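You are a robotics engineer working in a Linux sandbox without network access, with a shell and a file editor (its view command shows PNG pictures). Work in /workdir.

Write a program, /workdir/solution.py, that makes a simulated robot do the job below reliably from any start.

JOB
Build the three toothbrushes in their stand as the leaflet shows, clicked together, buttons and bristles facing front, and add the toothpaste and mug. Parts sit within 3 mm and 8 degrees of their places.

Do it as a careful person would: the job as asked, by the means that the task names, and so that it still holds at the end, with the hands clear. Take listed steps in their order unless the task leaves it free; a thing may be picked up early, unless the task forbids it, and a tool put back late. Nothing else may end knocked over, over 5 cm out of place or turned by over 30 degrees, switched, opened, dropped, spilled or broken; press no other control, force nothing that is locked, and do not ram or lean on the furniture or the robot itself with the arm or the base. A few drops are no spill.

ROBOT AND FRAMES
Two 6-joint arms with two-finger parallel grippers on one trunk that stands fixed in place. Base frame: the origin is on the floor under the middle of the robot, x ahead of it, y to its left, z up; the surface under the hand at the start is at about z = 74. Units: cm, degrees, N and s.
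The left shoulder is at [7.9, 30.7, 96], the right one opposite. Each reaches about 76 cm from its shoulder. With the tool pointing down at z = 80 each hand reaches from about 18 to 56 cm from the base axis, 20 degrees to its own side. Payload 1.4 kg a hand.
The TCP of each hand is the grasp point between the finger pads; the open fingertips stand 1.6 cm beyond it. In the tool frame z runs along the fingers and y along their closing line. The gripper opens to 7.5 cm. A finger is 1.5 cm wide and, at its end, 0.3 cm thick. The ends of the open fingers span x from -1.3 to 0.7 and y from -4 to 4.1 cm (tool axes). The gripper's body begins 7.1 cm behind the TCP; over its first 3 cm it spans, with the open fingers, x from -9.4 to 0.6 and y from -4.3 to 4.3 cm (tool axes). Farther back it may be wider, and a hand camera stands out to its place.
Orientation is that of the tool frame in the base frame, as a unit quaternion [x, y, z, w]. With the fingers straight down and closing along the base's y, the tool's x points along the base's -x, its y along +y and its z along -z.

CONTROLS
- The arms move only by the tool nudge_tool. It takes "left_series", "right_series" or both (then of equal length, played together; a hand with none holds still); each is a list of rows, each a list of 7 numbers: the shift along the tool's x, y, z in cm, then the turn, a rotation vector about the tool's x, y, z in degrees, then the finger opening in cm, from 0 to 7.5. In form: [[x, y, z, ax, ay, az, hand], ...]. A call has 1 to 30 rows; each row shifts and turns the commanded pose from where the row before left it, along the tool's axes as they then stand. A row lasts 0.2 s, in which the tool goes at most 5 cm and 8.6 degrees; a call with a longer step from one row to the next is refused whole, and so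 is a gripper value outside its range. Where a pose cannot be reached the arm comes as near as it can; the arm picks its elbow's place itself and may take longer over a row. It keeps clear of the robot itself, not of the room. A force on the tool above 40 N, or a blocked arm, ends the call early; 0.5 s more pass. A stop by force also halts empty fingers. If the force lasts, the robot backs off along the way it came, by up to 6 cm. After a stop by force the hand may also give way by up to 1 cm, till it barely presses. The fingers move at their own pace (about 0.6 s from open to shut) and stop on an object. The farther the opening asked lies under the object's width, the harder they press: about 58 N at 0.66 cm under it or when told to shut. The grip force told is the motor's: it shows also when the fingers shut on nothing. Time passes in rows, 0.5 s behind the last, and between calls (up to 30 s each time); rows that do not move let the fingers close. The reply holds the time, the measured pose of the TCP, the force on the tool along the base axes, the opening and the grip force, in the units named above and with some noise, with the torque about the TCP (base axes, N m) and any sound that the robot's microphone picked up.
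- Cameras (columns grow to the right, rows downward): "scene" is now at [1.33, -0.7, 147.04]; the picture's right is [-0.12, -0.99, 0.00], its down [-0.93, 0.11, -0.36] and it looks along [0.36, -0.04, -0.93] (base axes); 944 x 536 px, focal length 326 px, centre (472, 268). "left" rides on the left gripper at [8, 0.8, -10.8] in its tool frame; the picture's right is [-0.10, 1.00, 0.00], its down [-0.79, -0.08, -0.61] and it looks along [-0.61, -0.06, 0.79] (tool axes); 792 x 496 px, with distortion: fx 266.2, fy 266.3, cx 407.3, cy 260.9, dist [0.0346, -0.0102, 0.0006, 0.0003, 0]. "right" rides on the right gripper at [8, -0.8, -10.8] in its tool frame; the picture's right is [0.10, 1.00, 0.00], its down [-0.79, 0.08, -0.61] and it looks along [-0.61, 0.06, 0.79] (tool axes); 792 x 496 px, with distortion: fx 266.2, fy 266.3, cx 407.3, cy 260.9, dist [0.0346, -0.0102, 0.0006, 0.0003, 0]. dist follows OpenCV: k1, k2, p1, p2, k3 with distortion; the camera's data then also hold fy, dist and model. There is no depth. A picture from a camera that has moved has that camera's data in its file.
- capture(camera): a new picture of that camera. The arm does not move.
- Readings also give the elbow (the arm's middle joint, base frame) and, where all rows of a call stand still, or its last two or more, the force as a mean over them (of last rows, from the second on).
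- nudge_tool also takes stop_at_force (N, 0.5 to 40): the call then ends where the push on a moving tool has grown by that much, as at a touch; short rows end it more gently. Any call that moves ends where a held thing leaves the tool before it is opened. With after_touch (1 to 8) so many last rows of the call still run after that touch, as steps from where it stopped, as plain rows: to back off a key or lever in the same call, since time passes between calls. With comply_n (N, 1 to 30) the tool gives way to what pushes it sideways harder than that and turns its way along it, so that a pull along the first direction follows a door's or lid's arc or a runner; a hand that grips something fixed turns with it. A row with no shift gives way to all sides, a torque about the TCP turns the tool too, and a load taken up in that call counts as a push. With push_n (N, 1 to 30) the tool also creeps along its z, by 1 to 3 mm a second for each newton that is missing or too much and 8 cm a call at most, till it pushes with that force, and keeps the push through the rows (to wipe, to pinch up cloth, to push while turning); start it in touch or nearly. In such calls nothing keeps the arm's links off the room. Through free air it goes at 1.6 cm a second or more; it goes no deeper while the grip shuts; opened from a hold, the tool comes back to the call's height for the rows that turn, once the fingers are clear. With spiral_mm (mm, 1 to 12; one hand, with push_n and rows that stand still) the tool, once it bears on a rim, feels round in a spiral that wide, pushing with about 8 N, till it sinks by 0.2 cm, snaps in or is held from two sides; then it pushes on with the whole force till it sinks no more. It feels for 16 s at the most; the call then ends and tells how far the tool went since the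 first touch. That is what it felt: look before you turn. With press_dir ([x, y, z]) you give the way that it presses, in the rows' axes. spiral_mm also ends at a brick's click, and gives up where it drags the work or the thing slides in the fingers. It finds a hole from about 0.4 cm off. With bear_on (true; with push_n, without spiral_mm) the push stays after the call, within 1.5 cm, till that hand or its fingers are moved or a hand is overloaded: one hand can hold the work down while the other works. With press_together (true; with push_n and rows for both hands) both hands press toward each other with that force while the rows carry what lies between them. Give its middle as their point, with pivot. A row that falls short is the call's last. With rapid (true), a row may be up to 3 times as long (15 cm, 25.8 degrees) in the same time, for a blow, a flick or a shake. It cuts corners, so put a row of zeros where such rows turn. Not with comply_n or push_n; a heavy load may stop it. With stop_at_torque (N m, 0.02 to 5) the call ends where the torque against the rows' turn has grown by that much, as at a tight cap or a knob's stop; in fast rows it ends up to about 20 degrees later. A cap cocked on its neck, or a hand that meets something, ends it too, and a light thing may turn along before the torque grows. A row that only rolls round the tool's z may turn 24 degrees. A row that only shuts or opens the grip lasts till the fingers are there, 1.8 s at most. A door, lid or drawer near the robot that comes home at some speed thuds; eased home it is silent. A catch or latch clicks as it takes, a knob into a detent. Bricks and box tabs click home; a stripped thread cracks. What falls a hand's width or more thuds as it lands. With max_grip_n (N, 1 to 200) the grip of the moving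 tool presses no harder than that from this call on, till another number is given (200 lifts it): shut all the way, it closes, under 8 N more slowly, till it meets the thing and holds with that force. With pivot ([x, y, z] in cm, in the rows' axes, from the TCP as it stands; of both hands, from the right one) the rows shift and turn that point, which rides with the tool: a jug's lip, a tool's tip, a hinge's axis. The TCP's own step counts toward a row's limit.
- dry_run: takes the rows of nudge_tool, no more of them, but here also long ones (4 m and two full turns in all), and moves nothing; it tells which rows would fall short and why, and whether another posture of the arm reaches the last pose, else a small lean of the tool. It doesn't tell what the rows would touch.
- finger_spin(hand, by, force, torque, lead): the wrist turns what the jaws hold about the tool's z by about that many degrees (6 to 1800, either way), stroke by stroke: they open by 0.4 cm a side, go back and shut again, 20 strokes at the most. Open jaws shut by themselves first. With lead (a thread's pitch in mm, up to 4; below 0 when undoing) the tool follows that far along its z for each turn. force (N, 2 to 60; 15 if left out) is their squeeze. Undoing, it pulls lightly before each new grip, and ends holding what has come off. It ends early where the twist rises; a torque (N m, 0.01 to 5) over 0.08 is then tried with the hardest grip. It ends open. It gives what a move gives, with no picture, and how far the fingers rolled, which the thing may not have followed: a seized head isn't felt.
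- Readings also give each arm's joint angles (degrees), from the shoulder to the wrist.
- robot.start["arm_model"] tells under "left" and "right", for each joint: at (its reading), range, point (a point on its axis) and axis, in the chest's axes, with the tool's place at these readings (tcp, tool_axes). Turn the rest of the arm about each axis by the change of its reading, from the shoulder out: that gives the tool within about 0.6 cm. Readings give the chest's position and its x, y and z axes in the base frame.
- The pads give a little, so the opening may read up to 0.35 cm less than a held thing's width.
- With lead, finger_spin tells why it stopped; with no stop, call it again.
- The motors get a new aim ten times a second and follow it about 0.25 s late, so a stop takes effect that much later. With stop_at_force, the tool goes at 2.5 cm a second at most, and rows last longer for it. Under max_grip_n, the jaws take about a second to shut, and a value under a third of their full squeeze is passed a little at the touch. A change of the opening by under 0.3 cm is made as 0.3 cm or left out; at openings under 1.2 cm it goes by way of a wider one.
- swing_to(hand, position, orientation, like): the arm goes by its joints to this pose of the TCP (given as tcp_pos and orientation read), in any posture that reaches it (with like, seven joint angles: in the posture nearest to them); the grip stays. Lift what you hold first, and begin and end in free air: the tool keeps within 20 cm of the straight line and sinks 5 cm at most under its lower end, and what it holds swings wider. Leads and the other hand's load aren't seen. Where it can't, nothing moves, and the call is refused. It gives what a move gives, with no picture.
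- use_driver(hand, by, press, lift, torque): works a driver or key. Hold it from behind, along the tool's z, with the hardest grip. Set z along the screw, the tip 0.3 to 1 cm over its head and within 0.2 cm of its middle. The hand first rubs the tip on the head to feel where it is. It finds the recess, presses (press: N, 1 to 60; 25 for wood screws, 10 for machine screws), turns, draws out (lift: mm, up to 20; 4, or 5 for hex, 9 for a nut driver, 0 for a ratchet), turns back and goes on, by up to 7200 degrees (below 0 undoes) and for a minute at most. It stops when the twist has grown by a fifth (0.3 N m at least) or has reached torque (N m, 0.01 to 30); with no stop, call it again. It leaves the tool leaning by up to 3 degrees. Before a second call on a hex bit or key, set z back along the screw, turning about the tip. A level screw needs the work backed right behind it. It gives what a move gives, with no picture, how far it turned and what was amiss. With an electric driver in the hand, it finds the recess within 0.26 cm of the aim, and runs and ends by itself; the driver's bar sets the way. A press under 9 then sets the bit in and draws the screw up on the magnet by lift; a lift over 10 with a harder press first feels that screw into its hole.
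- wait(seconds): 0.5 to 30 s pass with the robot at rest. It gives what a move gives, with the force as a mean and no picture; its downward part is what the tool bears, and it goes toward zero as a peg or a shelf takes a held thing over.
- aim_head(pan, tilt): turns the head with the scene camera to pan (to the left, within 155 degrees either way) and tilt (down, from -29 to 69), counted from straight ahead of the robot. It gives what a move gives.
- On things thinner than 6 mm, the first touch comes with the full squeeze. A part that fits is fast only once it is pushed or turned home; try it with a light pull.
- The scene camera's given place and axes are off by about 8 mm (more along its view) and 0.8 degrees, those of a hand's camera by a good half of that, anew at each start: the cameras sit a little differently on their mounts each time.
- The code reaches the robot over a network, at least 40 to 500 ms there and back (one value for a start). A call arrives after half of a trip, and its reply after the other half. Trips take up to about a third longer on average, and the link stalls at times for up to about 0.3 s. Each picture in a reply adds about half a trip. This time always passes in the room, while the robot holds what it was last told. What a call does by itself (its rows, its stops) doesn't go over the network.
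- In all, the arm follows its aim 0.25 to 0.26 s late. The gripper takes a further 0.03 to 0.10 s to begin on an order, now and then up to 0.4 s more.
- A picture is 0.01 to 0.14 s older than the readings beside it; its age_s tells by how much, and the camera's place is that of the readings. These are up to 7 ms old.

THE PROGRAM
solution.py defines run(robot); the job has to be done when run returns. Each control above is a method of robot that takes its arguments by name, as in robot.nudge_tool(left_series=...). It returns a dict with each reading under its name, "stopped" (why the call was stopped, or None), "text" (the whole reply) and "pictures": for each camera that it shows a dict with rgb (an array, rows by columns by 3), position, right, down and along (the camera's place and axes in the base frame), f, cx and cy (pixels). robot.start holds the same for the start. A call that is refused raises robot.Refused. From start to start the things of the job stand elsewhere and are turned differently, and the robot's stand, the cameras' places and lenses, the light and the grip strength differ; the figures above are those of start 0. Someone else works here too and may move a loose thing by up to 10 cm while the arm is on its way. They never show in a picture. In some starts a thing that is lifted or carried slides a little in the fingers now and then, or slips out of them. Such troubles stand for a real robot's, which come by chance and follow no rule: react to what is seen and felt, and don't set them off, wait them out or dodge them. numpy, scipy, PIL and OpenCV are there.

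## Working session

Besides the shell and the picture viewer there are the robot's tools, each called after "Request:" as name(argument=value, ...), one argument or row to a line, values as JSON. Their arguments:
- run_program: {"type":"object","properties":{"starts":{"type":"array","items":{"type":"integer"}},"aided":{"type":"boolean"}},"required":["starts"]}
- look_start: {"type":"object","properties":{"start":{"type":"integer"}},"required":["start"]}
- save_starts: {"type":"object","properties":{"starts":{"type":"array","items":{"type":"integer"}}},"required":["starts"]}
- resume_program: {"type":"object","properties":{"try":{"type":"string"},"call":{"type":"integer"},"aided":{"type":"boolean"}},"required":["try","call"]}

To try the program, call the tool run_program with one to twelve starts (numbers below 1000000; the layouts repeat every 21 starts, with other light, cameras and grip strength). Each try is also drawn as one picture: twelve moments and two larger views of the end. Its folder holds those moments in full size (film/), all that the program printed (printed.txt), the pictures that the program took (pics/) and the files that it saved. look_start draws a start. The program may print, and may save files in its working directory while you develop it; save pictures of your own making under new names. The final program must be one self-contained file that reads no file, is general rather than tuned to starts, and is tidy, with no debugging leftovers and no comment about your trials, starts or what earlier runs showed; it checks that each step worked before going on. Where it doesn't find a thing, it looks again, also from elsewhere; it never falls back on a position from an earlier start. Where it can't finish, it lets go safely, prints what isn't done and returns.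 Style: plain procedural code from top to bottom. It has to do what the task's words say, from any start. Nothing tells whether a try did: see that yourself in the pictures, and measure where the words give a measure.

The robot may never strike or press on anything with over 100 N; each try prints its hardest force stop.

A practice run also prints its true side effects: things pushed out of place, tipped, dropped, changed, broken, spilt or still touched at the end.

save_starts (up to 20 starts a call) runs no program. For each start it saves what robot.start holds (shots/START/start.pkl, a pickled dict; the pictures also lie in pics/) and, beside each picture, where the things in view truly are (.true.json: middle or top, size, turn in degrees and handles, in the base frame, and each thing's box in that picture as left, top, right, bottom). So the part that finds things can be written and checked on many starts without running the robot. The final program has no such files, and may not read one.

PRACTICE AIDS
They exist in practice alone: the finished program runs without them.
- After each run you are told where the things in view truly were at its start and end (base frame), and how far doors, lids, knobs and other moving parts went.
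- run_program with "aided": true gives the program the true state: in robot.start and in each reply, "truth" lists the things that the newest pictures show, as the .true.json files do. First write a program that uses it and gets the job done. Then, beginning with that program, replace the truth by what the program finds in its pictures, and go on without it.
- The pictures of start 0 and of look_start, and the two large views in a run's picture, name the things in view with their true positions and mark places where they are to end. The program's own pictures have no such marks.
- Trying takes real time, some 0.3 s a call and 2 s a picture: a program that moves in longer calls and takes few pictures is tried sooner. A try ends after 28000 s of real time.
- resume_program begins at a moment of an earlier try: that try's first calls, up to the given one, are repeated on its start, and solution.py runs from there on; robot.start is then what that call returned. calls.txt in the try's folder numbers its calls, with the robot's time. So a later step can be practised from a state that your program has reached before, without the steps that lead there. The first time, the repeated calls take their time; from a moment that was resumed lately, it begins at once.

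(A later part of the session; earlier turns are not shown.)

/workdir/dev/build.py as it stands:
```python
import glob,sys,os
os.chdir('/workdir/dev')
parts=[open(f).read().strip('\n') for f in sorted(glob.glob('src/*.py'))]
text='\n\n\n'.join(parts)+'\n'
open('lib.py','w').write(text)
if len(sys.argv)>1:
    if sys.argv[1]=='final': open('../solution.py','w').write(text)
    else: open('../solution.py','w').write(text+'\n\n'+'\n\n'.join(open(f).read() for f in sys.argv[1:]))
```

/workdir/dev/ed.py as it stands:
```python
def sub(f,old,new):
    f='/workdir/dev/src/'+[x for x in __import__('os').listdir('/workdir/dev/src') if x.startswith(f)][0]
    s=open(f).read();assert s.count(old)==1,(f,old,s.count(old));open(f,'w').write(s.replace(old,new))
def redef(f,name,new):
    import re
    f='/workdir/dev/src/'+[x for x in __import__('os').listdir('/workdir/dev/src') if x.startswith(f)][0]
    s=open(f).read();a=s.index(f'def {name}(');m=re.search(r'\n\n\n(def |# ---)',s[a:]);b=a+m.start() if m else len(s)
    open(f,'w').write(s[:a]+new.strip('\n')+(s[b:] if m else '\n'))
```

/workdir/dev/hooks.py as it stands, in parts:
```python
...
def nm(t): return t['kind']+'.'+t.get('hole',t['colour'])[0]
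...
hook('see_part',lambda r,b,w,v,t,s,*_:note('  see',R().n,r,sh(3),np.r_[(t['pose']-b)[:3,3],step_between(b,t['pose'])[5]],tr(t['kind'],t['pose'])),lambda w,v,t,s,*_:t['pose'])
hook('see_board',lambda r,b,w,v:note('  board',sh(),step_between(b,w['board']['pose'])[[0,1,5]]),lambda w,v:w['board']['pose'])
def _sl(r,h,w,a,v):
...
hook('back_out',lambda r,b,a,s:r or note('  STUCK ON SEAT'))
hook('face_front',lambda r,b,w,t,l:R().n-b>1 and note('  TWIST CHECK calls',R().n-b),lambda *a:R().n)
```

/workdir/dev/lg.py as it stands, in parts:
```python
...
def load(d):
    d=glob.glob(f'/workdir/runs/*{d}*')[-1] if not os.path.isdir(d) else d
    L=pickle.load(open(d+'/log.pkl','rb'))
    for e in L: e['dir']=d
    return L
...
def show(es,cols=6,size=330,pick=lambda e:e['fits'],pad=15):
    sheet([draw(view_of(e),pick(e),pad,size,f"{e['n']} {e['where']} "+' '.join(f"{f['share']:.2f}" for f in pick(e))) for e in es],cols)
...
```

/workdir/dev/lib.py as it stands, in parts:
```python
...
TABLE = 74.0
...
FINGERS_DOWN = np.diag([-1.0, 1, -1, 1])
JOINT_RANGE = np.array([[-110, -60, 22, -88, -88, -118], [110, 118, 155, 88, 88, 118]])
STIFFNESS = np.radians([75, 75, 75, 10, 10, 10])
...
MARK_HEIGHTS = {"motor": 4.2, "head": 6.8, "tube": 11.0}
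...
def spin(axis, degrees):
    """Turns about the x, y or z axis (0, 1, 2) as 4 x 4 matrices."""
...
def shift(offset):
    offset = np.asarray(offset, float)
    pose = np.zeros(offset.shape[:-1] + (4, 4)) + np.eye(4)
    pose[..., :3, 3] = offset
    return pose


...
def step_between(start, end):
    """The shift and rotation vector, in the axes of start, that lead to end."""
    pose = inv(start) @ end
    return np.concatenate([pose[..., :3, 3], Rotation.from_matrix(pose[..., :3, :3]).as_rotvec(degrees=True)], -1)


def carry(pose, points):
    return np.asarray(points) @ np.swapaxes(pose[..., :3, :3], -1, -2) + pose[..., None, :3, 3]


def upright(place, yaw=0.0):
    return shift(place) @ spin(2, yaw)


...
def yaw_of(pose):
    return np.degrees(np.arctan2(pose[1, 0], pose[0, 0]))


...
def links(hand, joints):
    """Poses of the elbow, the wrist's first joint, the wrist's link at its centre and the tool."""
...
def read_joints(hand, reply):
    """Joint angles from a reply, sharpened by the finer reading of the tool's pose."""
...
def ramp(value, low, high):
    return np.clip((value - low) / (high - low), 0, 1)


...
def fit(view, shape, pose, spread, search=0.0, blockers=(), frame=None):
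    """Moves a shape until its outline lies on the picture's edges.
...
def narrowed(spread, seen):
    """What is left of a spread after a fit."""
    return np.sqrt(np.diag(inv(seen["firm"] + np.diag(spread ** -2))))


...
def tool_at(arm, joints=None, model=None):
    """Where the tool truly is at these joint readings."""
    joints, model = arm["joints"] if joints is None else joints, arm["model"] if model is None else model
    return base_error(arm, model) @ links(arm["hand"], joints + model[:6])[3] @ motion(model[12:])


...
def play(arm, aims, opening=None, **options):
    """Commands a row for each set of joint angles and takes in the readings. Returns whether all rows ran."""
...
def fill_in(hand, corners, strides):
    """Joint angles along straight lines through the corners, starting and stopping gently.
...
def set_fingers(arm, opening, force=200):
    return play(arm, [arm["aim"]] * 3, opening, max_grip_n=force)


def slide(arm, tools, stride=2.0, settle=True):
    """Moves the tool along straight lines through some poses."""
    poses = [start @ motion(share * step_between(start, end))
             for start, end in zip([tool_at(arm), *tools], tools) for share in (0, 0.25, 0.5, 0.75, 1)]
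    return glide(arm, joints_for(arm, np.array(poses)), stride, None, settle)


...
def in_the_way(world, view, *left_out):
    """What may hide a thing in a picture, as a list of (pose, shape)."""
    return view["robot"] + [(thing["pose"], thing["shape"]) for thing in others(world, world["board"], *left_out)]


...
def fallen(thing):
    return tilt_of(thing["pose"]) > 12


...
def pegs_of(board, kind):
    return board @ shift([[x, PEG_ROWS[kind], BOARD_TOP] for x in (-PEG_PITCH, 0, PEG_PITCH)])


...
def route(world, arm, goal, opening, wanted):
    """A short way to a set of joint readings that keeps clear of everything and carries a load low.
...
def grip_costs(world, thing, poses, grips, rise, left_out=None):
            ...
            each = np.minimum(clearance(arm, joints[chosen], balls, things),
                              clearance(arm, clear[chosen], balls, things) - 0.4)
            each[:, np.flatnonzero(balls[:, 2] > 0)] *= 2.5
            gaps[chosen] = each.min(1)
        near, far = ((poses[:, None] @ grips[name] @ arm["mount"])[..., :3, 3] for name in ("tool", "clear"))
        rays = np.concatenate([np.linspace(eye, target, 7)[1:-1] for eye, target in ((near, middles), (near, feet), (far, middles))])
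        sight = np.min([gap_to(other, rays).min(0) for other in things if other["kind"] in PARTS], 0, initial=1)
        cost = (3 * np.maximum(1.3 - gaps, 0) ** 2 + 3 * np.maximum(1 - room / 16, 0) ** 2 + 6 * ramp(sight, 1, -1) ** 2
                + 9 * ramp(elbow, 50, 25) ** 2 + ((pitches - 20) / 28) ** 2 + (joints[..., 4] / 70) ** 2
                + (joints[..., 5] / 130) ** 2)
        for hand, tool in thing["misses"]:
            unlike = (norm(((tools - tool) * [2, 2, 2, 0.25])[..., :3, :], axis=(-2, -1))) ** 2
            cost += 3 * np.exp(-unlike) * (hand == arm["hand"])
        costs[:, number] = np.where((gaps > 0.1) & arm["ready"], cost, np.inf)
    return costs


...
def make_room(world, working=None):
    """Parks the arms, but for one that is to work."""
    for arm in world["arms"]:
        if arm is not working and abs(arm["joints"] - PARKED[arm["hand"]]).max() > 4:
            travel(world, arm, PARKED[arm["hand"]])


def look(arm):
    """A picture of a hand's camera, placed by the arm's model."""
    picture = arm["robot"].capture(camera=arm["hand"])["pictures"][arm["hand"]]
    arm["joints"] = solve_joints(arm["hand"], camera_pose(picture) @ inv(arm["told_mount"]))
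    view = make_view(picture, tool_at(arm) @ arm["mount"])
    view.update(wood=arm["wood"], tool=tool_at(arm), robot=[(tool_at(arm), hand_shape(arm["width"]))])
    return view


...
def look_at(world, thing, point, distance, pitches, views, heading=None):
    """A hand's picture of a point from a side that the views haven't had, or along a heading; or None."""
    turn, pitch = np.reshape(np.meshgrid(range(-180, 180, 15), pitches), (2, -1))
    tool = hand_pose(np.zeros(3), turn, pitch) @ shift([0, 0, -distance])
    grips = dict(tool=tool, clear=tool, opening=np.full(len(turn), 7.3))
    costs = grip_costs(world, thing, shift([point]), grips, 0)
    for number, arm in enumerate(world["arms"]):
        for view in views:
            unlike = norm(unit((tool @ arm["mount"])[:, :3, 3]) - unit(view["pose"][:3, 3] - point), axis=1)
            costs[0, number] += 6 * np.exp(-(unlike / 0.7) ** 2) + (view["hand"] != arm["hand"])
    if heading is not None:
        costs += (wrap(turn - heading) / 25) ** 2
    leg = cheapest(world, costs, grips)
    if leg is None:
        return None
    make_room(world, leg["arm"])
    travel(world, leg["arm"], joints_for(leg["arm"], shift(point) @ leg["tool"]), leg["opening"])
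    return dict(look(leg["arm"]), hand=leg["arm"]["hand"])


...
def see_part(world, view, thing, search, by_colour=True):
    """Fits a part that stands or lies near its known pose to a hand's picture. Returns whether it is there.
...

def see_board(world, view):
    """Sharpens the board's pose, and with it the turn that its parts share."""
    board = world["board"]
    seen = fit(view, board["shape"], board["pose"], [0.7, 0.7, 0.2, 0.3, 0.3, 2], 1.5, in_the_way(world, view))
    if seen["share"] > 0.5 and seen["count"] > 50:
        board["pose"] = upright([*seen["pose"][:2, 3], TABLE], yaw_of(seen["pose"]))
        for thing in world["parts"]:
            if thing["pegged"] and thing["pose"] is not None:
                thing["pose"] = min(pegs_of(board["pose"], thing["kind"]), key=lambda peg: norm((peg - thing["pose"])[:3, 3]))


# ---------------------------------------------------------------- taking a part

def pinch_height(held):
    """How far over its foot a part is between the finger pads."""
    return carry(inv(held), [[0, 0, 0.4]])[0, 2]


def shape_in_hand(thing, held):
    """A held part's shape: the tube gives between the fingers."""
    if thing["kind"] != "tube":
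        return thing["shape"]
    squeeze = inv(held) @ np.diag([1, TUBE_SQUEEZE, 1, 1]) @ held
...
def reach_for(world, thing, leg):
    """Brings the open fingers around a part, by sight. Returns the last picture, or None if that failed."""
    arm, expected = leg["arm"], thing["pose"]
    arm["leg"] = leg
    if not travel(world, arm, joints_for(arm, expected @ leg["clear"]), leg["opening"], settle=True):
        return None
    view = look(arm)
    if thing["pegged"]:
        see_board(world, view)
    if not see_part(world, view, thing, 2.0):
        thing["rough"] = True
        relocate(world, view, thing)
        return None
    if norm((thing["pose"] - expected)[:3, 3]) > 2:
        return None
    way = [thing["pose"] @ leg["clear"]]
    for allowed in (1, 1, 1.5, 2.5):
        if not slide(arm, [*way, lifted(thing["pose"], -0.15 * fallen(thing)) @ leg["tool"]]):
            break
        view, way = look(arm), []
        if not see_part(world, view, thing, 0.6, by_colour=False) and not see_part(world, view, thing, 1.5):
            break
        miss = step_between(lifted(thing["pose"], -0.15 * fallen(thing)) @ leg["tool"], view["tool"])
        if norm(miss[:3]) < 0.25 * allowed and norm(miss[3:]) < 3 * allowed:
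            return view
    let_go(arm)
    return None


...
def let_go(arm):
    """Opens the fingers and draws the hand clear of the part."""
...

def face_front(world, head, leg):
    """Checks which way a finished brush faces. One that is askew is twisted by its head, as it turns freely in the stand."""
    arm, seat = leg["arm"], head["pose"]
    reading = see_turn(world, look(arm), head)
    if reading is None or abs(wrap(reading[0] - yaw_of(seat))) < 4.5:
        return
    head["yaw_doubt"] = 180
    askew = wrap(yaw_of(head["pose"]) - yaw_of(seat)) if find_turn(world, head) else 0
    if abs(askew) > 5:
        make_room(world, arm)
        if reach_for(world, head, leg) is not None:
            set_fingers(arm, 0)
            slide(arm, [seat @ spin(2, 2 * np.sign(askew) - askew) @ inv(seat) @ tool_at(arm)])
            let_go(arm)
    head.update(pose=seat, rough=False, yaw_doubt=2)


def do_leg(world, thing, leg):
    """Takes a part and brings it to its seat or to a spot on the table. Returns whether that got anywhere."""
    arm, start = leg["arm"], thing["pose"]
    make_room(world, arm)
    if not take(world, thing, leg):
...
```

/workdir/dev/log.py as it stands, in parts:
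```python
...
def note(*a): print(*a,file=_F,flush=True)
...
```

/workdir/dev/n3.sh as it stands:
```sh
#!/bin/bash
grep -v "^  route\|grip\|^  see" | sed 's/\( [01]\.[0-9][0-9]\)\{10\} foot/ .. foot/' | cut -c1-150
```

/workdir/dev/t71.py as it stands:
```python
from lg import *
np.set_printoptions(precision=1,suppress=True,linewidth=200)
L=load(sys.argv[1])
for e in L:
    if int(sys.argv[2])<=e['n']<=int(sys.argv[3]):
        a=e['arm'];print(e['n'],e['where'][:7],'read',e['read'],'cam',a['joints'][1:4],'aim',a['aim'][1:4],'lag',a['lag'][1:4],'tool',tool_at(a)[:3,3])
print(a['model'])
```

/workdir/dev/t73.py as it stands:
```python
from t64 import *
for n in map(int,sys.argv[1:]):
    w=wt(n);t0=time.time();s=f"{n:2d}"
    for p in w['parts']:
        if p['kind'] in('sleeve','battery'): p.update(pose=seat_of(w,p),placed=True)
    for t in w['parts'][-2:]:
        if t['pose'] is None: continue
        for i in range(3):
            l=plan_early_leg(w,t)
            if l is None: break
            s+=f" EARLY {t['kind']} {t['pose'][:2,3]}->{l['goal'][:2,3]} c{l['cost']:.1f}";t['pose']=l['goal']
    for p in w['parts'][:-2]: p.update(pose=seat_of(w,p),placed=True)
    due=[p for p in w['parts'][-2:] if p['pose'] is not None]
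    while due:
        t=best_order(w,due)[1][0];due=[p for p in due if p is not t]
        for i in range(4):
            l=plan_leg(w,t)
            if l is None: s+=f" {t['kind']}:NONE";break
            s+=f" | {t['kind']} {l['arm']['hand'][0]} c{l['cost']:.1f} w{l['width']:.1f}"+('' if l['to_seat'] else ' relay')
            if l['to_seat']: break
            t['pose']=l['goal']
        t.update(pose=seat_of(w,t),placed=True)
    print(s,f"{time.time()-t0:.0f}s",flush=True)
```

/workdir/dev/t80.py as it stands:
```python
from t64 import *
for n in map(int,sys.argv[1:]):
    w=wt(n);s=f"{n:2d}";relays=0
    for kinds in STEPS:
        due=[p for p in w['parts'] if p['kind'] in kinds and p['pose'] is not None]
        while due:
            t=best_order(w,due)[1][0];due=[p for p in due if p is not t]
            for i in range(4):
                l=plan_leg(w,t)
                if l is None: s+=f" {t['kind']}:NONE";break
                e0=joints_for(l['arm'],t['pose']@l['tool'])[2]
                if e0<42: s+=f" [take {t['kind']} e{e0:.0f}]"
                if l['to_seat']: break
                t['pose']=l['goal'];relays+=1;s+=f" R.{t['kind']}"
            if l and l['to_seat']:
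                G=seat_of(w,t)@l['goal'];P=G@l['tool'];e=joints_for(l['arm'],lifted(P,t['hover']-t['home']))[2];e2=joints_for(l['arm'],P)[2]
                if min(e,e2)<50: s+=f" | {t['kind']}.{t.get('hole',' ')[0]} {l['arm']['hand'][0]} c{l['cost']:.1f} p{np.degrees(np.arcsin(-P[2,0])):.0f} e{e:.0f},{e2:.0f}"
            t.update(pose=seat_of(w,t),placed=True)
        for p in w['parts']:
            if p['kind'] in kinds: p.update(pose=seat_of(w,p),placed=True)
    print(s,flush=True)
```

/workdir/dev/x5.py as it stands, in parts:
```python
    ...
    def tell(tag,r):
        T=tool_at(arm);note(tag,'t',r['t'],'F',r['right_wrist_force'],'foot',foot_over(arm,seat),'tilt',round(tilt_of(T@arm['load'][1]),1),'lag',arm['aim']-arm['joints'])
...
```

```bash
cd /workdir/dev; awk '/^== head.o left head -15/{p=1} /^== (tube|mug)/{p=0} p' /workdir/runs/036_start97/notes.txt | ./n3.sh | head -70; python3 t71.py 036_start97 330 372
```

```text
== head.o left head -15 pitch 58 cost 4.7   call 324
  board 0.76 [-0.11 -0.33  0.63]
  load 336 w 0.99 0.99 foot [-0.05 -0.13  0.23] rot [ 0.3   0.19 -0.  ] |true [-1.99  0.52 -0.12] z77.0 t1 y-1
  load 340 w 0.99 0.99 foot [-0.09 -0.    0.01] rot [-0.42  0.28  0.  ] |true [0.1  1.55 0.34] z91.8 t0 y-1
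  seat 0.00 0.61 base [0.16 0.41] foot [-0.02  0.42  2.32]
  load 342 w 0.99 0.97 foot [-0.08  0.01  0.03] rot [ 0.12  0.23 -0.  ] |true [0.16 1.58 0.28] z90.3 t1 y-1
  seat 0.00 0.72 base [0.04 0.17] foot [-0.1  -0.27  0.82]
  SINK 344 1.5 aim [-0.36  0.08 -0.33] from [-0.37 -0.08  0.67] end [-0.63 -0.38 -1.15] 
  SINK 345 1.5 aim [-0.36  0.08 -1.45] from [-0.63 -0.38 -1.15] end [-0.72 -0.23 -2.04] 
  SINK 347 1.5 aim [-0.53  0.07 -0.33] from [-0.41  0.14  0.63] end [-0.93 -0.44 -1.07] 
  SINK 348 1.5 aim [-0.53  0.07 -1.37] from [-0.93 -0.44 -1.07] end [-1.04 -0.21 -2.  ] 
  SINK 350 1.5 aim [-0.19  0.09 -0.33] from [-0.17 -0.17  0.71] end [-0.63 -0.31 -1.2 ] 
  SINK 351 1.5 aim [-0.19  0.09 -1.5 ] from [-0.63 -0.31 -1.2 ] end [-0.65 -0.34 -2.26] 
  SINK 353 1.5 aim [-0.41  0.23 -0.33] from [-0.27  0.41  1.05] end [-0.92 -0.22 -1.34] 
  SINK 354 1.5 aim [-0.41  0.23 -1.64] from [-0.92 -0.22 -1.34] end [-0.73 -0.17 -2.51] 
  SINK 356 1.5 aim [-0.4  -0.08 -0.33] from [-0.51 -0.24  0.46] end [-0.92 -0.36 -1.16] 
  SINK 357 1.5 aim [-0.4  -0.08 -1.46] from [-0.92 -0.36 -1.16] end [-0.79 -0.29 -2.03] 
  load 359 w 0.99 0.98 foot [-0.07  0.02  0.02] rot [ 0.08  0.18 -0.  ] |true [0.16 1.48 0.26] z91.4 t1 y-1
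  seat 0.00 0.58 base [0.14 0.32] foot [ 0.35 -0.38  1.98]
  load 361 w 0.99 0.97 foot [-0.08  0.01  0.03] rot [0.01 0.25 0.  ] |true [0.22 1.54 0.17] z90.3 t1 y-1
  seat 0.00 0.69 base [0.07 0.22] foot [-0.22 -0.05  0.87]
  SINK 363 1.5 aim [-0.35  0.1  -0.29] from [-0.31  0.11  0.86] end [-0.78 -0.16 -0.98] 
  SINK 364 1.5 aim [-0.35  0.1  -1.28] from [-0.78 -0.16 -0.98] end [-0.78 -0.13 -2.03] 
  SINK 366 1.5 aim [-0.69  0.08 -0.29] from [-0.85 -0.01  0.89] end [-1.07 -0.13 -0.91] 
  SINK 367 1.5 aim [-0.69  0.08 -1.21] from [-1.07 -0.13 -0.91] end [-1.02 -0.4  -2.15] 
  SINK 369 1.5 aim [-0.01  0.11 -0.29] from [-0.02  0.18  0.83] end [-0.41 -0.43 -0.9 ] 
  SINK 370 1.5 aim [-0.01  0.11 -1.2 ] from [-0.41 -0.43 -0.9 ] end [-0.54 -0.32 -2.05] 
  SINK 372 1.5 aim [-0.58  0.25 -0.29] from [-0.53  0.21  0.72] end [-0.98 -0.12 -1.13] 
  SINK 373 1.5 aim [-0.58  0.25 -1.43] from [-0.98 -0.12 -1.13] end [-0.83 -0.04 -2.01] 
  SINK 375 1.5 aim [-0.56 -0.08 -0.29] from [-0.47 -0.21  0.8 ] end [-0.89 -0.4  -1.  ] 
  SINK 376 1.5 aim [-0.56 -0.08 -1.3 ] from [-0.89 -0.4  -1.  ] end [-1.11 -0.19 -1.75] 
  load 378 w 0.99 1.00 foot [-0.06  0.02  0.01] rot [ 0.23  0.09 -0.01] |true [0.14 1.36 0.24] z91.4 t1 y-2
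  seat 0.00 0.64 base [0.08 0.17] foot [ 0.15 -0.97  2.07]
  load 380 w 0.99 1.00 foot [-0.07  0.01  0.  ] rot [0.09 0.18 0.  ] |true [0.08 1.33 0.22] z90.1 t2 y-1
  seat 0.00 0.65 base [0.11 0.23] foot [-0.13  0.05  0.73]
  SINK 382 1.5 aim [-0.38  0.09 -0.33] from [-0.42  0.01  0.84] end [-0.71 -0.25 -1.02] 
  SINK 383 1.5 aim [-0.38  0.09 -1.32] from [-0.71 -0.25 -1.02] end [-0.83 -0.29 -1.99] 
  SINK 385 1.5 aim [-0.8   0.07 -0.33] from [-0.6  -0.04  0.78] end [-1.19 -0.1  -1.06] 
  SINK 386 1.5 aim [-0.8   0.07 -1.36] from [-1.19 -0.1  -1.06] end [-1.4  -0.25 -2.14] 
  SINK 388 1.5 aim [-0.18  0.28 -0.33] from [-0.3   0.37  0.91] end [-0.58 -0.02 -1.31] 
  SINK 389 1.5 aim [-0.18  0.28 -1.61] from [-0.58 -0.02 -1.31] end [-0.43  0.06 -2.14] 
  SINK 391 1.5 aim [-0.17 -0.09 -0.33] from [-0.11 -0.18  0.83] end [-0.6  -0.31 -1.01] 
  SINK 392 1.5 aim [-0.17 -0.09 -1.31] from [-0.6  -0.31 -1.01] end [-0.63 -0.37 -2.16] 
  SINK 394 1.5 aim [-0.68  0.07 -0.33] from [-0.63  0.1   0.89] end [-1.03 -0.23 -1.28] 
  SINK 395 1.5 aim [-0.68  0.07 -1.58] from [-1.03 -0.23 -1.28] end [-1.04 -0.31 -2.47] 
  PUT ASIDE
  load 400 w 0.99 0.97 foot [-0.07  0.03  0.03] rot [0.21 0.16 0.  ] |true [-1.18 -0.04  0.1 ] z76.3 t3 y-2
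  SINK 402 short [0.07 0.02 0.25]
  END False placed False
  STALL head.o 1
== head.o left head 0 pitch 30 cost 1.0   call 405
  load 414 w 1.04 1.00 foot [-0.01  0.01 -0.02] rot [ 0.26 -0.02 -0.  ] |true [-0.09 -0.25 -0.08] z76.6 t1 y-1
  load 418 w 1.04 1.00 foot [ 0.   -0.02  0.01] rot [-0.4  -0.01 -0.  ] |true [ 0.01  0.24 -0.1 ] z91.3 t0 y0
  seat 1.00 0.79 base [ 0.07 -0.11] foot [-0.2   0.23  2.16]
  load 420 w 1.04 1.00 foot [-0.  0.  0.] rot [ 0.03 -0.01  0.  ] |true [ 0.    0.17 -0.07] z90.3 t0 y-1
  seat 1.00 0.76 base [ 0.09 -0.05] foot [0.07 0.13 1.11]
  SINK 422 1.5 aim [-0.02  0.09 -0.29] from [-0.14 -0.01  0.63] end [-0.2   0.09 -0.56] 
  SINK 423 1.5 aim [-0.02  0.09 -0.86] from [-0.2   0.09 -0.56] end [ 0.09  0.19 -0.6 ] 
   # 425 TEXT ['heard: snap']
  PRESS True calls 3 foot [ 0.1  -0.14 13.35]
  turn 429 head.o off -0.5 doubt 2.9 |true [0.1 0.2 0.1] z87.3 t0 y0
  END True placed True
331 reach_f read [-60.8  74.4  41.6  18.4  36.4  31.2] cam [74.6 41.  18.7] aim [74.4 42.  17.6] lag [ 0.1  0.2 -0.4] tool [ 44.1 -23.2  79.5]
333 reach_f read [-60.6  74.2  42.3  17.4  36.4  30.9] cam [74.4 41.6 17.8] aim [74.5 42.5 16.9] lag [ 0.2  0.2 -0.5] tool [ 44.3 -23.1  79.5]
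336 take read [-60.5  71.9  41.6  20.7  36.4  30.9] cam [72.2 41.  21. ] aim [71.5 41.7 20.5] lag [ 0.2  0.2 -0.5] tool [ 44.3 -22.9  81.7]
340 line_up read [-27.3  21.5  95.6  29.2 -50.2 -44.9] cam [21.6 95.3 29.3] aim [21.3 96.9 27.5] lag [-0.2  1.4 -1.6] tool [40.5 -0.4 96. ]
342 line_up read [-26.8  21.6  99.5  24.8 -50.6 -45.2] cam [21.6 99.3 24.9] aim [ 21.3 100.6  23.2] lag [-0.2  1.3 -1.6] tool [40.4 -0.  94.4]
359 line_up read [-27.   20.5  97.7  28.4 -50.1 -44.7] cam [20.6 97.3 28.5] aim [20.4 98.4 27.5] lag [-0.1  0.7 -0.9] tool [40.1  0.1 95.6]
361 line_up read [-26.9  22.   99.2  24.2 -51.  -44.6] cam [22.  98.9 24.2] aim [ 21.6 100.1  23.2] lag [-0.2  0.8 -1. ] tool [40.6 -0.3 94.5]
[-0.3  1.1  0.8 -2.7  0.1 -0.8 -0.9  0.2 -0.  -0.1 -1.4 -0.   0.2  0.  -0.1 -0.1  0.1  0. ]
```

```bash
cd /workdir/dev; awk '/^== head.o left head -15/{p=1} /SINK/{p=0} p' /workdir/runs/036_start97/notes.txt | cut -c1-150; cat > t83.py <<'EOF'
from lg import *
L=load(sys.argv[1]);ns=list(map(int,sys.argv[2:]))
show([e for e in L if e['n'] in ns],4,380,lambda e:e['fits'][-1:],40)
EOF
python3 t83.py 036_start97 329 331 336 342
```

```text
== head.o left head -15 pitch 58 cost 4.7   call 324
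  board 0.76 [-0.11 -0.33  0.63]
  see 327 True 0.81 0.91 0.74 [ 1.51 -0.44 -0.16 -0.08] |true [-1.86  0.36  0.14] z74.8 t0 y-1
  see 329 False 0.41 0.57 0.39 [ 0.  0.  0. -0.] |true [-1.86  0.36  0.14] z74.8 t0 y-1
  see 329 True 0.40 0.63 0.38 [ 0.17 -0.15  0.37 -0.19] |true [-2.04  0.5  -0.23] z74.8 t0 y-1
  see 331 True 0.62 0.62 0.53 [ 0.11  0.1  -0.2   0.01] |true [-2.15  0.4  -0.03] z74.8 t0 y-1
  see 333 True 0.55 0.54 0.58 [-0.07 -0.06  0.01  0.03] |true [-2.08  0.47 -0.04] z74.8 t0 y-1
  grip 334 0.99 52.2
  load 336 w 0.99 0.99 foot [-0.05 -0.13  0.23] rot [ 0.3   0.19 -0.  ] |true [-1.99  0.52 -0.12] z77.0 t1 y-1
  route 337 3.5 top 21.8 gaps [0.85 0.85 1.7 ]
  load 340 w 0.99 0.99 foot [-0.09 -0.    0.01] rot [-0.42  0.28  0.  ] |true [0.1  1.55 0.34] z91.8 t0 y-1
  seat 0.00 0.61 base [0.16 0.41] foot [-0.02  0.42  2.32]
  load 342 w 0.99 0.97 foot [-0.08  0.01  0.03] rot [ 0.12  0.23 -0.  ] |true [0.16 1.58 0.28] z90.3 t1 y-1
  seat 0.00 0.72 base [0.04 0.17] foot [-0.1  -0.27  0.82]
```

View /workdir/dev/a.png

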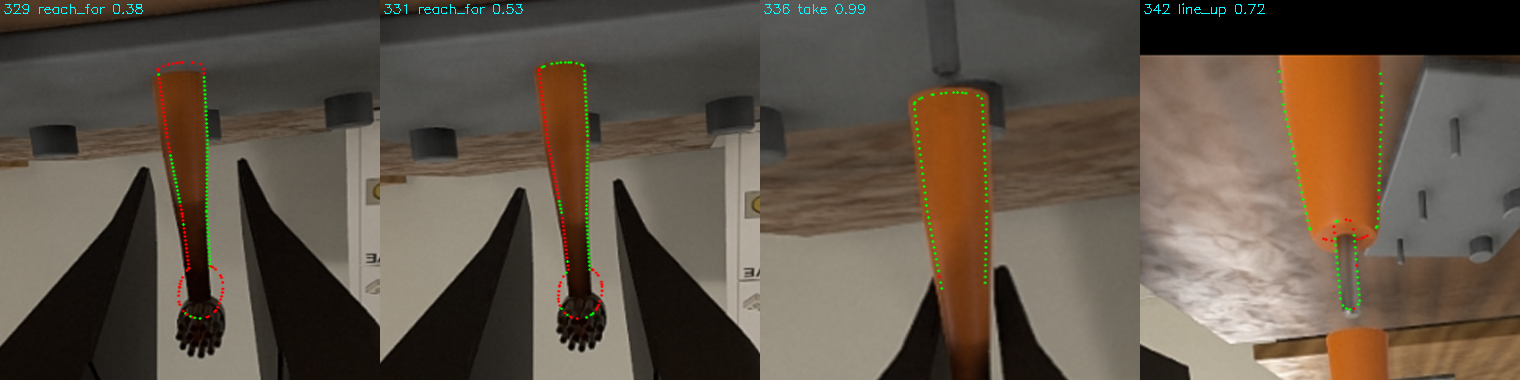

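```bash
cd /workdir/dev; cat > t84.py <<'EOF'
from lg import *
import glob,re
rows=[]
for d in sorted(glob.glob('/workdir/runs/03[46]*')+glob.glob('/workdir/runs/029*')):
    ls=open(d+'/notes.txt').read().split('\n');h=''
    for i,l in enumerate(ls):
        if l.startswith('=='): h=l
        if l.startswith('  board') and ls[i+1].startswith('  see'):
            v=[np.array(x.split(),float) for x in re.findall(r'\[([^\]]*)\]',ls[i+1])]
            if len(v)>1: rows.append((norm(v[0][:2]),d[-12:],h[3:40],l[8:40],ls[i+1][6:34],v[0][:3],v[1][:3]))
rows.sort(key=lambda r:-r[0]);print(len(rows),np.percentile([r[0] for r in rows],[50,90,95]))
for r in rows[:10]: print(*r[1:])
B={}
for d in sorted(glob.glob('/workdir/runs/03[46]*')):
    for e in load(d):
        for f in e['fits']:
            if 'blur' in f and f['share']>.8 and e['extra']['cur'] is not None: B.setdefault((f['by'],e['things'][e['extra']['cur']][0]),[]).append(f['blur'])
for k,v in sorted(B.items()):
    if k[0] in('see_load','see_part'): print(k,len(v),np.percentile(v,[0,1,5,50,95,99,100]))
EOF
python3 t84.py
```

```text
180 [0.12 0.28 0.35]
/036_start97 head.o left head -15 pitch 58 cost 4. 0.76 [-0.11 -0.33  0.63] 327 True 0.81 0.91 0.74 [ 1. [ 1.51 -0.44 -0.16] [-1.86  0.36  0.14]
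/029_start83 motor.p right head -9 pitch 30 cost 0 0.69 [-0.  0.  0.] 193 True 0.96 0.96 0.91 [-0. [-0.62  0.1   0.14] [-0.28  0.19 -0.12]
/029_start83 motor.o right head -9 pitch 30 cost 0 1.00 [-0.  0.  0.] 220 True 0.91 0.91 0.85 [-0. [-0.51  0.18  0.18] [-0.27  0.02 -0.15]
/029_start83 motor.t right head -9 pitch 50 cost 2 0.98 [-0.  0.  0.] 168 True 0.98 0.98 0.87 [-0. [-0.49  0.07  0.12] [-0.29  0.12 -0.09]
036_start104 motor.t right head -9 pitch 50 cost 2 0.88 [0. 0. 0.] 198 True 0.94 0.94 0.79 [-0. [-0.4   0.15  0.18] [-0.37  0.1  -0.15]
034_start104 motor.t right head -9 pitch 50 cost 2 0.72 [0. 0. 0.] 195 True 0.89 0.89 0.86 [-0. [-0.36  0.2   0.12] [-0.45  0.05 -0.09]
034_start100 motor.t right head -3 pitch 50 cost 3 0.86 [-0.  0.  0.] 188 True 0.93 0.93 0.84 [-0. [-0.36 -0.17  0.15] [ 0.26  0.28 -0.12]
034_start101 motor.t right head -111 pitch 20 cost 0.91 [-0.02 -0.22 -0.28] 251 True 0.90 0.90 0.90 [ 0. [ 0.15  0.36 -0.  ] [0.3  0.12 0.03]
034_start101 motor.p right head -111 pitch 30 cost 1.00 [ 0.  0. -0.] 227 True 0.70 0.63 0.69 [-0. [-0.13  0.33  0.03] [ 0.3   0.21 -0.  ]
/034_start93 motor.t left head -54 pitch 50 cost 5 0.76 [0.3  0.54 0.06] 227 True 0.89 0.85 0.59 [-0. [-0.17  0.31  0.35] [-0.3   0.11 -0.32]
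('see_load', 'battery') 304 [-1.05 -0.85 -0.63 -0.02  0.41  0.53  0.59]
('see_load', 'head') 301 [-0.95 -0.56 -0.17  0.13  1.12  1.78  2.1 ]
('see_load', 'motor') 334 [-0.54 -0.46 -0.22  0.15  0.44  0.85  1.05]
('see_load', 'mug') 61 [-0.38 -0.35 -0.22 -0.    0.15  0.3   0.41]
('see_load', 'sleeve') 257 [-0.96 -0.76 -0.63 -0.1   0.25  0.44  0.58]
('see_load', 'tube') 258 [-0.37 -0.21 -0.16  0.18  0.75  0.97  1.06]
('see_part', 'battery') 389 [-0.52 -0.39 -0.27 -0.02  0.34  0.49  0.77]
('see_part', 'head') 641 [-0.63 -0.49 -0.25  0.02  0.14  0.29  0.8 ]
('see_part', 'motor') 394 [-0.51 -0.43 -0.33 -0.01  0.26  0.34  0.49]
('see_part', 'mug') 173 [-0.75 -0.52 -0.39 -0.15  0.15  0.33  0.46]
('see_part', 'sleeve') 557 [-0.41 -0.31 -0.23  0.01  0.26  0.48  0.64]
('see_part', 'tube') 236 [-0.86 -0.59 -0.34 -0.    0.33  0.54  0.83]
```

```bash
cd /workdir/dev; cat > e.py <<'EOF'
from ed import *
sub('00','[[-110, -60, 22, -88','[[-110, -60, 28, -88')
sub('80','''    if thing["pegged"]:
        see_board(world, view)
    if not see_part(world, view, thing, 2.0):
''','''    on_peg = thing["pegged"] and see_board(world, view)
    if not see_part(world, view, thing, 0.9 if on_peg else 2.0):
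''')
redef('75','see_board','''
def see_board(world, view):
    """Sharpens the board's pose, and with it the poses of the parts on its pegs. Returns whether it is seen."""
    board = world["board"]
    seen = fit(view, board["shape"], board["pose"], [0.7, 0.7, 0.2, 0.3, 0.3, 2], 1.5, in_the_way(world, view))
    if seen["share"] < 0.5 or seen["count"] < 50:
        return False
    board["pose"] = upright([*seen["pose"][:2, 3], TABLE], yaw_of(seen["pose"]))
    for thing in world["parts"]:
        if thing["pegged"] and thing["pose"] is not None:
            thing["pose"] = min(pegs_of(board["pose"], thing["kind"]), key=lambda peg: norm((peg - thing["pose"])[:3, 3]))
    return True


def see_askew(world, view, head):
    """By how many degrees a head on its motor unit is off the front, or None if the picture doesn't tell."""
    spread, pose = np.array([0.3, 0.3, 0.3, 0.5, 0.5, 10]), head["pose"]
    for search in (1.0, 0):
        seen = fit(view, head["shape"], pose, spread, search, in_the_way(world, view, head), pose @ shift([0, 0, 5]))
        pose = seen["pose"]
    return yaw_of(inv(head["pose"]) @ pose) if seen["share"] > 0.72 and narrowed(spread, seen)[5] < 2 else None
''')
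redef('80','face_front','''
def face_front(world, head, leg):
    """Checks which way a finished brush faces, and twists it a little if two pictures agree that it is askew."""
    arm, seat, views, readings = leg["arm"], head["pose"], [], []
    view = look(arm)
    while view is not None:
        views.append(view)
        readings += filter(None, [see_askew(world, view, head)])
        if len(readings) == 2 or len(views) == 3 or any(abs(reading) < 5 for reading in readings):
            break
        view = look_at(world, head, carry(seat, [[0, 0, MARK_HEIGHTS["head"]]])[0], 4, (0, 15, 30), views)
    if len(readings) < 2 or np.ptp(readings) > 5 or not 5 < abs(np.mean(readings)) < 20:
        return
    head["pose"] = seat @ spin(2, np.mean(readings))
    make_room(world, arm)
    if reach_for(world, head, leg) is not None:
        set_fingers(arm, 0)
        slide(arm, [head["pose"] @ spin(2, -0.75 * np.mean(readings)) @ inv(head["pose"]) @ tool_at(arm)])
        let_go(arm)
    head.update(pose=seat, rough=False)
''')
sub('70','''view.update(wood=arm["wood"], tool=tool_at(arm), robot=''','''view.update(hand=arm["hand"], wood=arm["wood"], tool=tool_at(arm), robot=''')
sub('75','''    return dict(look(leg["arm"]), hand=leg["arm"]["hand"])''','''    return look(leg["arm"])''')
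EOF
python3 e.py; echo "hook('see_askew',lambda r,b,w,v,t:note('  askew',R().n,nm(t),sh(),r and round(r,1),tr('head',t['pose'])))" >> hooks.py; python3 build.py; (for g in "2 6 8 10" "17 20 0 13 15"; do OMP_NUM_THREADS=1 OPENBLAS_NUM_THREADS=1 timeout 550 python3 t80.py $g & done; wait) | sort -n; python3 t73.py 20 2 19
```

```text
 0 | sleeve.p l c0.8 p37 e50,52 | battery.t l c1.6 p44 e49,54 | battery.p l c1.3 p37 e45,51 R.head R.head R.tube
 2 | sleeve.t l c2.5 p50 e47,48 | sleeve.p l c3.6 p54 e46,47 | sleeve.o r c2.3 p50 e49,50 | battery.o r c2.7 p50 e46,50 | motor.p r c7.5 p62 e39,41 | motor.o r c3.2 p54 e49,51 | head.o l c9.8 p62 e37,44 R.mug R.tube
 6 | sleeve.p l c4.7 p58 e45,46 | sleeve.o l c3.2 p54 e49,50 R.head R.head R.head | head.o r c4.5 p50 e45,52 | mug.  l c3.2 p54 e47,49 | tube.  l c16.1 p54 e46,50
 8 R.head R.head R.tube
10 | head.t r c5.6 p62 e50,55 R.head R.tube
13 | battery.p r c1.8 p-0 e49,56 R.head
15 R.head R.head R.tube
17 | battery.t l c3.1 p54 e48,51 R.motor R.head R.head R.head | mug.  l c2.0 p44 e45,49
20 tube:NONE
20 EARLY tube [62.9  4.6]->[38. 12.] c3.7 | tube r c1.0 w1.3 | mug r c3.2 w5.6 13s
 2 | mug l c6.4 w5.6 relay | mug r c0.7 w5.6 | tube l c20.7 w1.3 relay | tube r c15.3 w4.2 42s
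19 | tube r c3.0 w1.3 | mug l c6.1 w5.6 relay | mug r c0.3 w5.6 29s
```

```bash
cd /workdir/dev; cat > t85.py <<'EOF'
from lg import *
import glob
for d in sorted(glob.glob('/workdir/runs/02[2369]*')+glob.glob('/workdir/runs/03[46]*')):
    try: L=load(d)
    except Exception: continue
    o=[f"{e['load'][0]}@{e['n']}:{e['read'][2]:.0f}" for e in L if e['where']=='line_up' and e['load'] and e['read'][2]<38]
    if o: print(d[14:],int(d.split('start')[1])%21,' '.join(o[:14]))
EOF
python3 t85.py
```

```text
022_start53 11 sleeve@45:36 sleeve@47:37
022_start55 13 head@265:29 head@267:36 head@279:31 head@281:33 head@289:34 head@323:18 head@337:29 head@339:32 head@347:35 head@349:37
022_start56 14 head@228:38
022_start65 2 battery@133:32 battery@135:36 motor@177:38 motor@204:36 head@254:38 head@302:38 head@304:36
023_start66 3 sleeve@144:31 sleeve@146:36
026_start73 10 head@261:37 head@263:36
026_start74 11 sleeve@47:33 sleeve@49:34
026_start75 12 sleeve@121:21 battery@202:27 battery@204:26 motor@247:37
026_start76 13 head@272:33 head@274:33
026_start77 14 head@242:35 head@244:38
026_start80 17 battery@118:29 battery@120:25 battery@132:36 battery@134:28 head@412:34
029_start77 14 head@252:34
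029_start81 18 head@259:38
029_start84 0 battery@121:38 battery@141:32 battery@143:36
029_start85 1 motor@178:36 motor@180:34
029_start86 2 sleeve@50:28 sleeve@52:23 battery@146:35 battery@148:37 motor@248:38 head@274:33 head@276:38
034_start101 17 sleeve@76:37 sleeve@78:35 battery@146:36 battery@148:35 battery@168:30 battery@170:29
034_start89 5 head@272:36
034_start90 6 head@368:31 head@370:28 head@374:17 head@376:25 head@380:27 head@382:36 mug@460:36 tube@480:32 tube@482:25 tube@486:36
034_start92 8 head@372:38 mug@443:37
034_start94 10 head@285:32
034_start97 13 head@294:29 head@296:31 head@307:16 head@309:36 head@323:33 head@325:35 head@415:26 head@417:28
036_start90 6 sleeve@101:20
```

```bash
cd /workdir/dev; cat > e.py <<'EOF'
from ed import *
sub('00','[[-110, -60, 28, -88','[[-110, -60, 22, -88')
sub('61','9 * ramp(elbow, 50, 25) ** 2','11 * ramp(elbow, 55, 27) ** 2')
EOF
python3 e.py; python3 build.py; (for g in "0 1 2 3 4 5 6 7 8 9 10" "11 12 13 14 15 16 17 18 19 20"; do OMP_NUM_THREADS=1 OPENBLAS_NUM_THREADS=1 timeout 550 python3 t80.py $g & done; wait) | sort -n; cat x7.py
```

```text
 0 | sleeve.p l c1.3 p37 e50,52 | battery.t l c2.2 p44 e49,54 R.head R.head R.tube
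 1 | motor.t r c6.2 p50 e44,47 R.head R.head R.tube
 2 | sleeve.p l c4.6 p54 e46,47 | sleeve.o r c2.9 p50 e49,50 | motor.p r c9.1 p62 e39,41 | head.o l c11.3 p62 e37,44 R.mug R.tube
 3 R.tube
 4 R.head R.head R.head
 5 | head.t r c6.1 p58 e49,55 R.tube
 6 | sleeve.p l c5.7 p58 e45,46 | sleeve.o l c3.7 p54 e49,50 R.head R.head R.head
 7 R.head R.head R.head
 8 R.head R.head R.tube
 9 R.head R.head R.head R.tube
10 R.head | head.t r c6.3 p62 e50,55 R.tube
11 R.motor R.head R.head R.head
12 R.head R.head R.head R.tube
13 R.head
14 | head.t r c5.1 p58 e50,55
15 R.head R.head R.tube
16 R.head R.tube
17 R.motor R.head R.head R.head
18 | motor.t r c3.4 p30 e49,53 | head.t r c6.1 p58 e49,55
19 R.mug
20 tube:NONE
# ---- development: let go of parts on purpose in mid-carry, to practise the rescue
DROP=dict(sleeve=1,battery=1,motor=1,head=1,mug=1,tube=1);RNG=[None]
_travel=travel
def travel(world,arm,goal,opening=None,settle=False):
    if RNG[0] is None:
        RNG[0]=np.random.default_rng(int(abs(world['robot'].start['left_tcp_pos'][0])*1000))
    if arm['load'] and settle:
        t=arm['load'][0]
        if DROP[t['kind']]>0 and not t.get('dropped') and not fallen(t):
            DROP[t['kind']]-=1;t['dropped']=1
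            aims=fill_in(arm['hand'],np.array([arm['aim'],*(np.array(route(world,arm,goal,0))+arm['lag'])]),3.0)
            k=int(RNG[0].integers(1,len(aims)));aims=aims[:k+3]
            if len(aims)>28: play(arm,aims[:-28]);k-=len(aims)-28;aims=aims[-28:]
            poses=links(arm['hand'],[arm['aim'],*aims,*[aims[-1]]*2])[3];w=min(arm['width']+1.0,7.5)
            r=arm['robot'].nudge_tool(**{arm['hand']+'_series':[[*step_between(a,b).tolist(),0.0 if i<k else w] for i,(a,b) in enumerate(zip(poses,poses[1:]))]})
            arm.update(aim=aims[-1],joints=read_joints(arm['hand'],r),opening=w,width=0.0)
            note('  DROPPED',nm(t),'row',k,'at',poses[k][:3,3]);return r
    return _travel(world,arm,goal,opening,settle)
```

```bash
cd /workdir/dev; cat > x7.py <<'EOF'
# ---- development: let go of parts on purpose in mid-carry, to practise the rescue
RNG=[None];DROP={}
_travel=travel
def travel(world,arm,goal,opening=None,settle=False):
    if RNG[0] is None:
        RNG[0]=np.random.default_rng(int(abs(world['robot'].start['left_tcp_pos'][0])*1000)+SEED)
        for k in RNG[0].choice(14,NDROP,replace=False): DROP[id(world['parts'][k])]=1
    if arm['load'] and settle and not fallen(arm['load'][0]) and DROP.pop(id(arm['load'][0]),0):
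        t=arm['load'][0]
        aims=fill_in(arm['hand'],np.array([arm['aim'],*(route(world,arm,goal,0,3.5)[0]+arm['lag'])]),3.0)
        k=int(RNG[0].integers(1,len(aims)));aims=aims[:k+3]
        if len(aims)>28: play(arm,aims[:-28]);k-=len(aims)-28;aims=aims[-28:]
        poses=links(arm['hand'],[arm['aim'],*aims,*[aims[-1]]*2])[3];w=min(arm['width']+1.2,7.5)
        r=arm['robot'].nudge_tool(**{arm['hand']+'_series':[[*step_between(a,b).tolist(),0.0 if i<k else w] for i,(a,b) in enumerate(zip(poses,poses[1:]))]})
        arm.update(aim=aims[-1],joints=read_joints(arm['hand'],r),opening=w,width=0.0)
        note('  DROPPED',nm(t),'row',k,'at',poses[k][:3,3]);return False
    return _travel(world,arm,goal,opening,settle)
SEED=0;NDROP=3
EOF
python3 build.py log.py hooks.py
```

```text
(no output)
```

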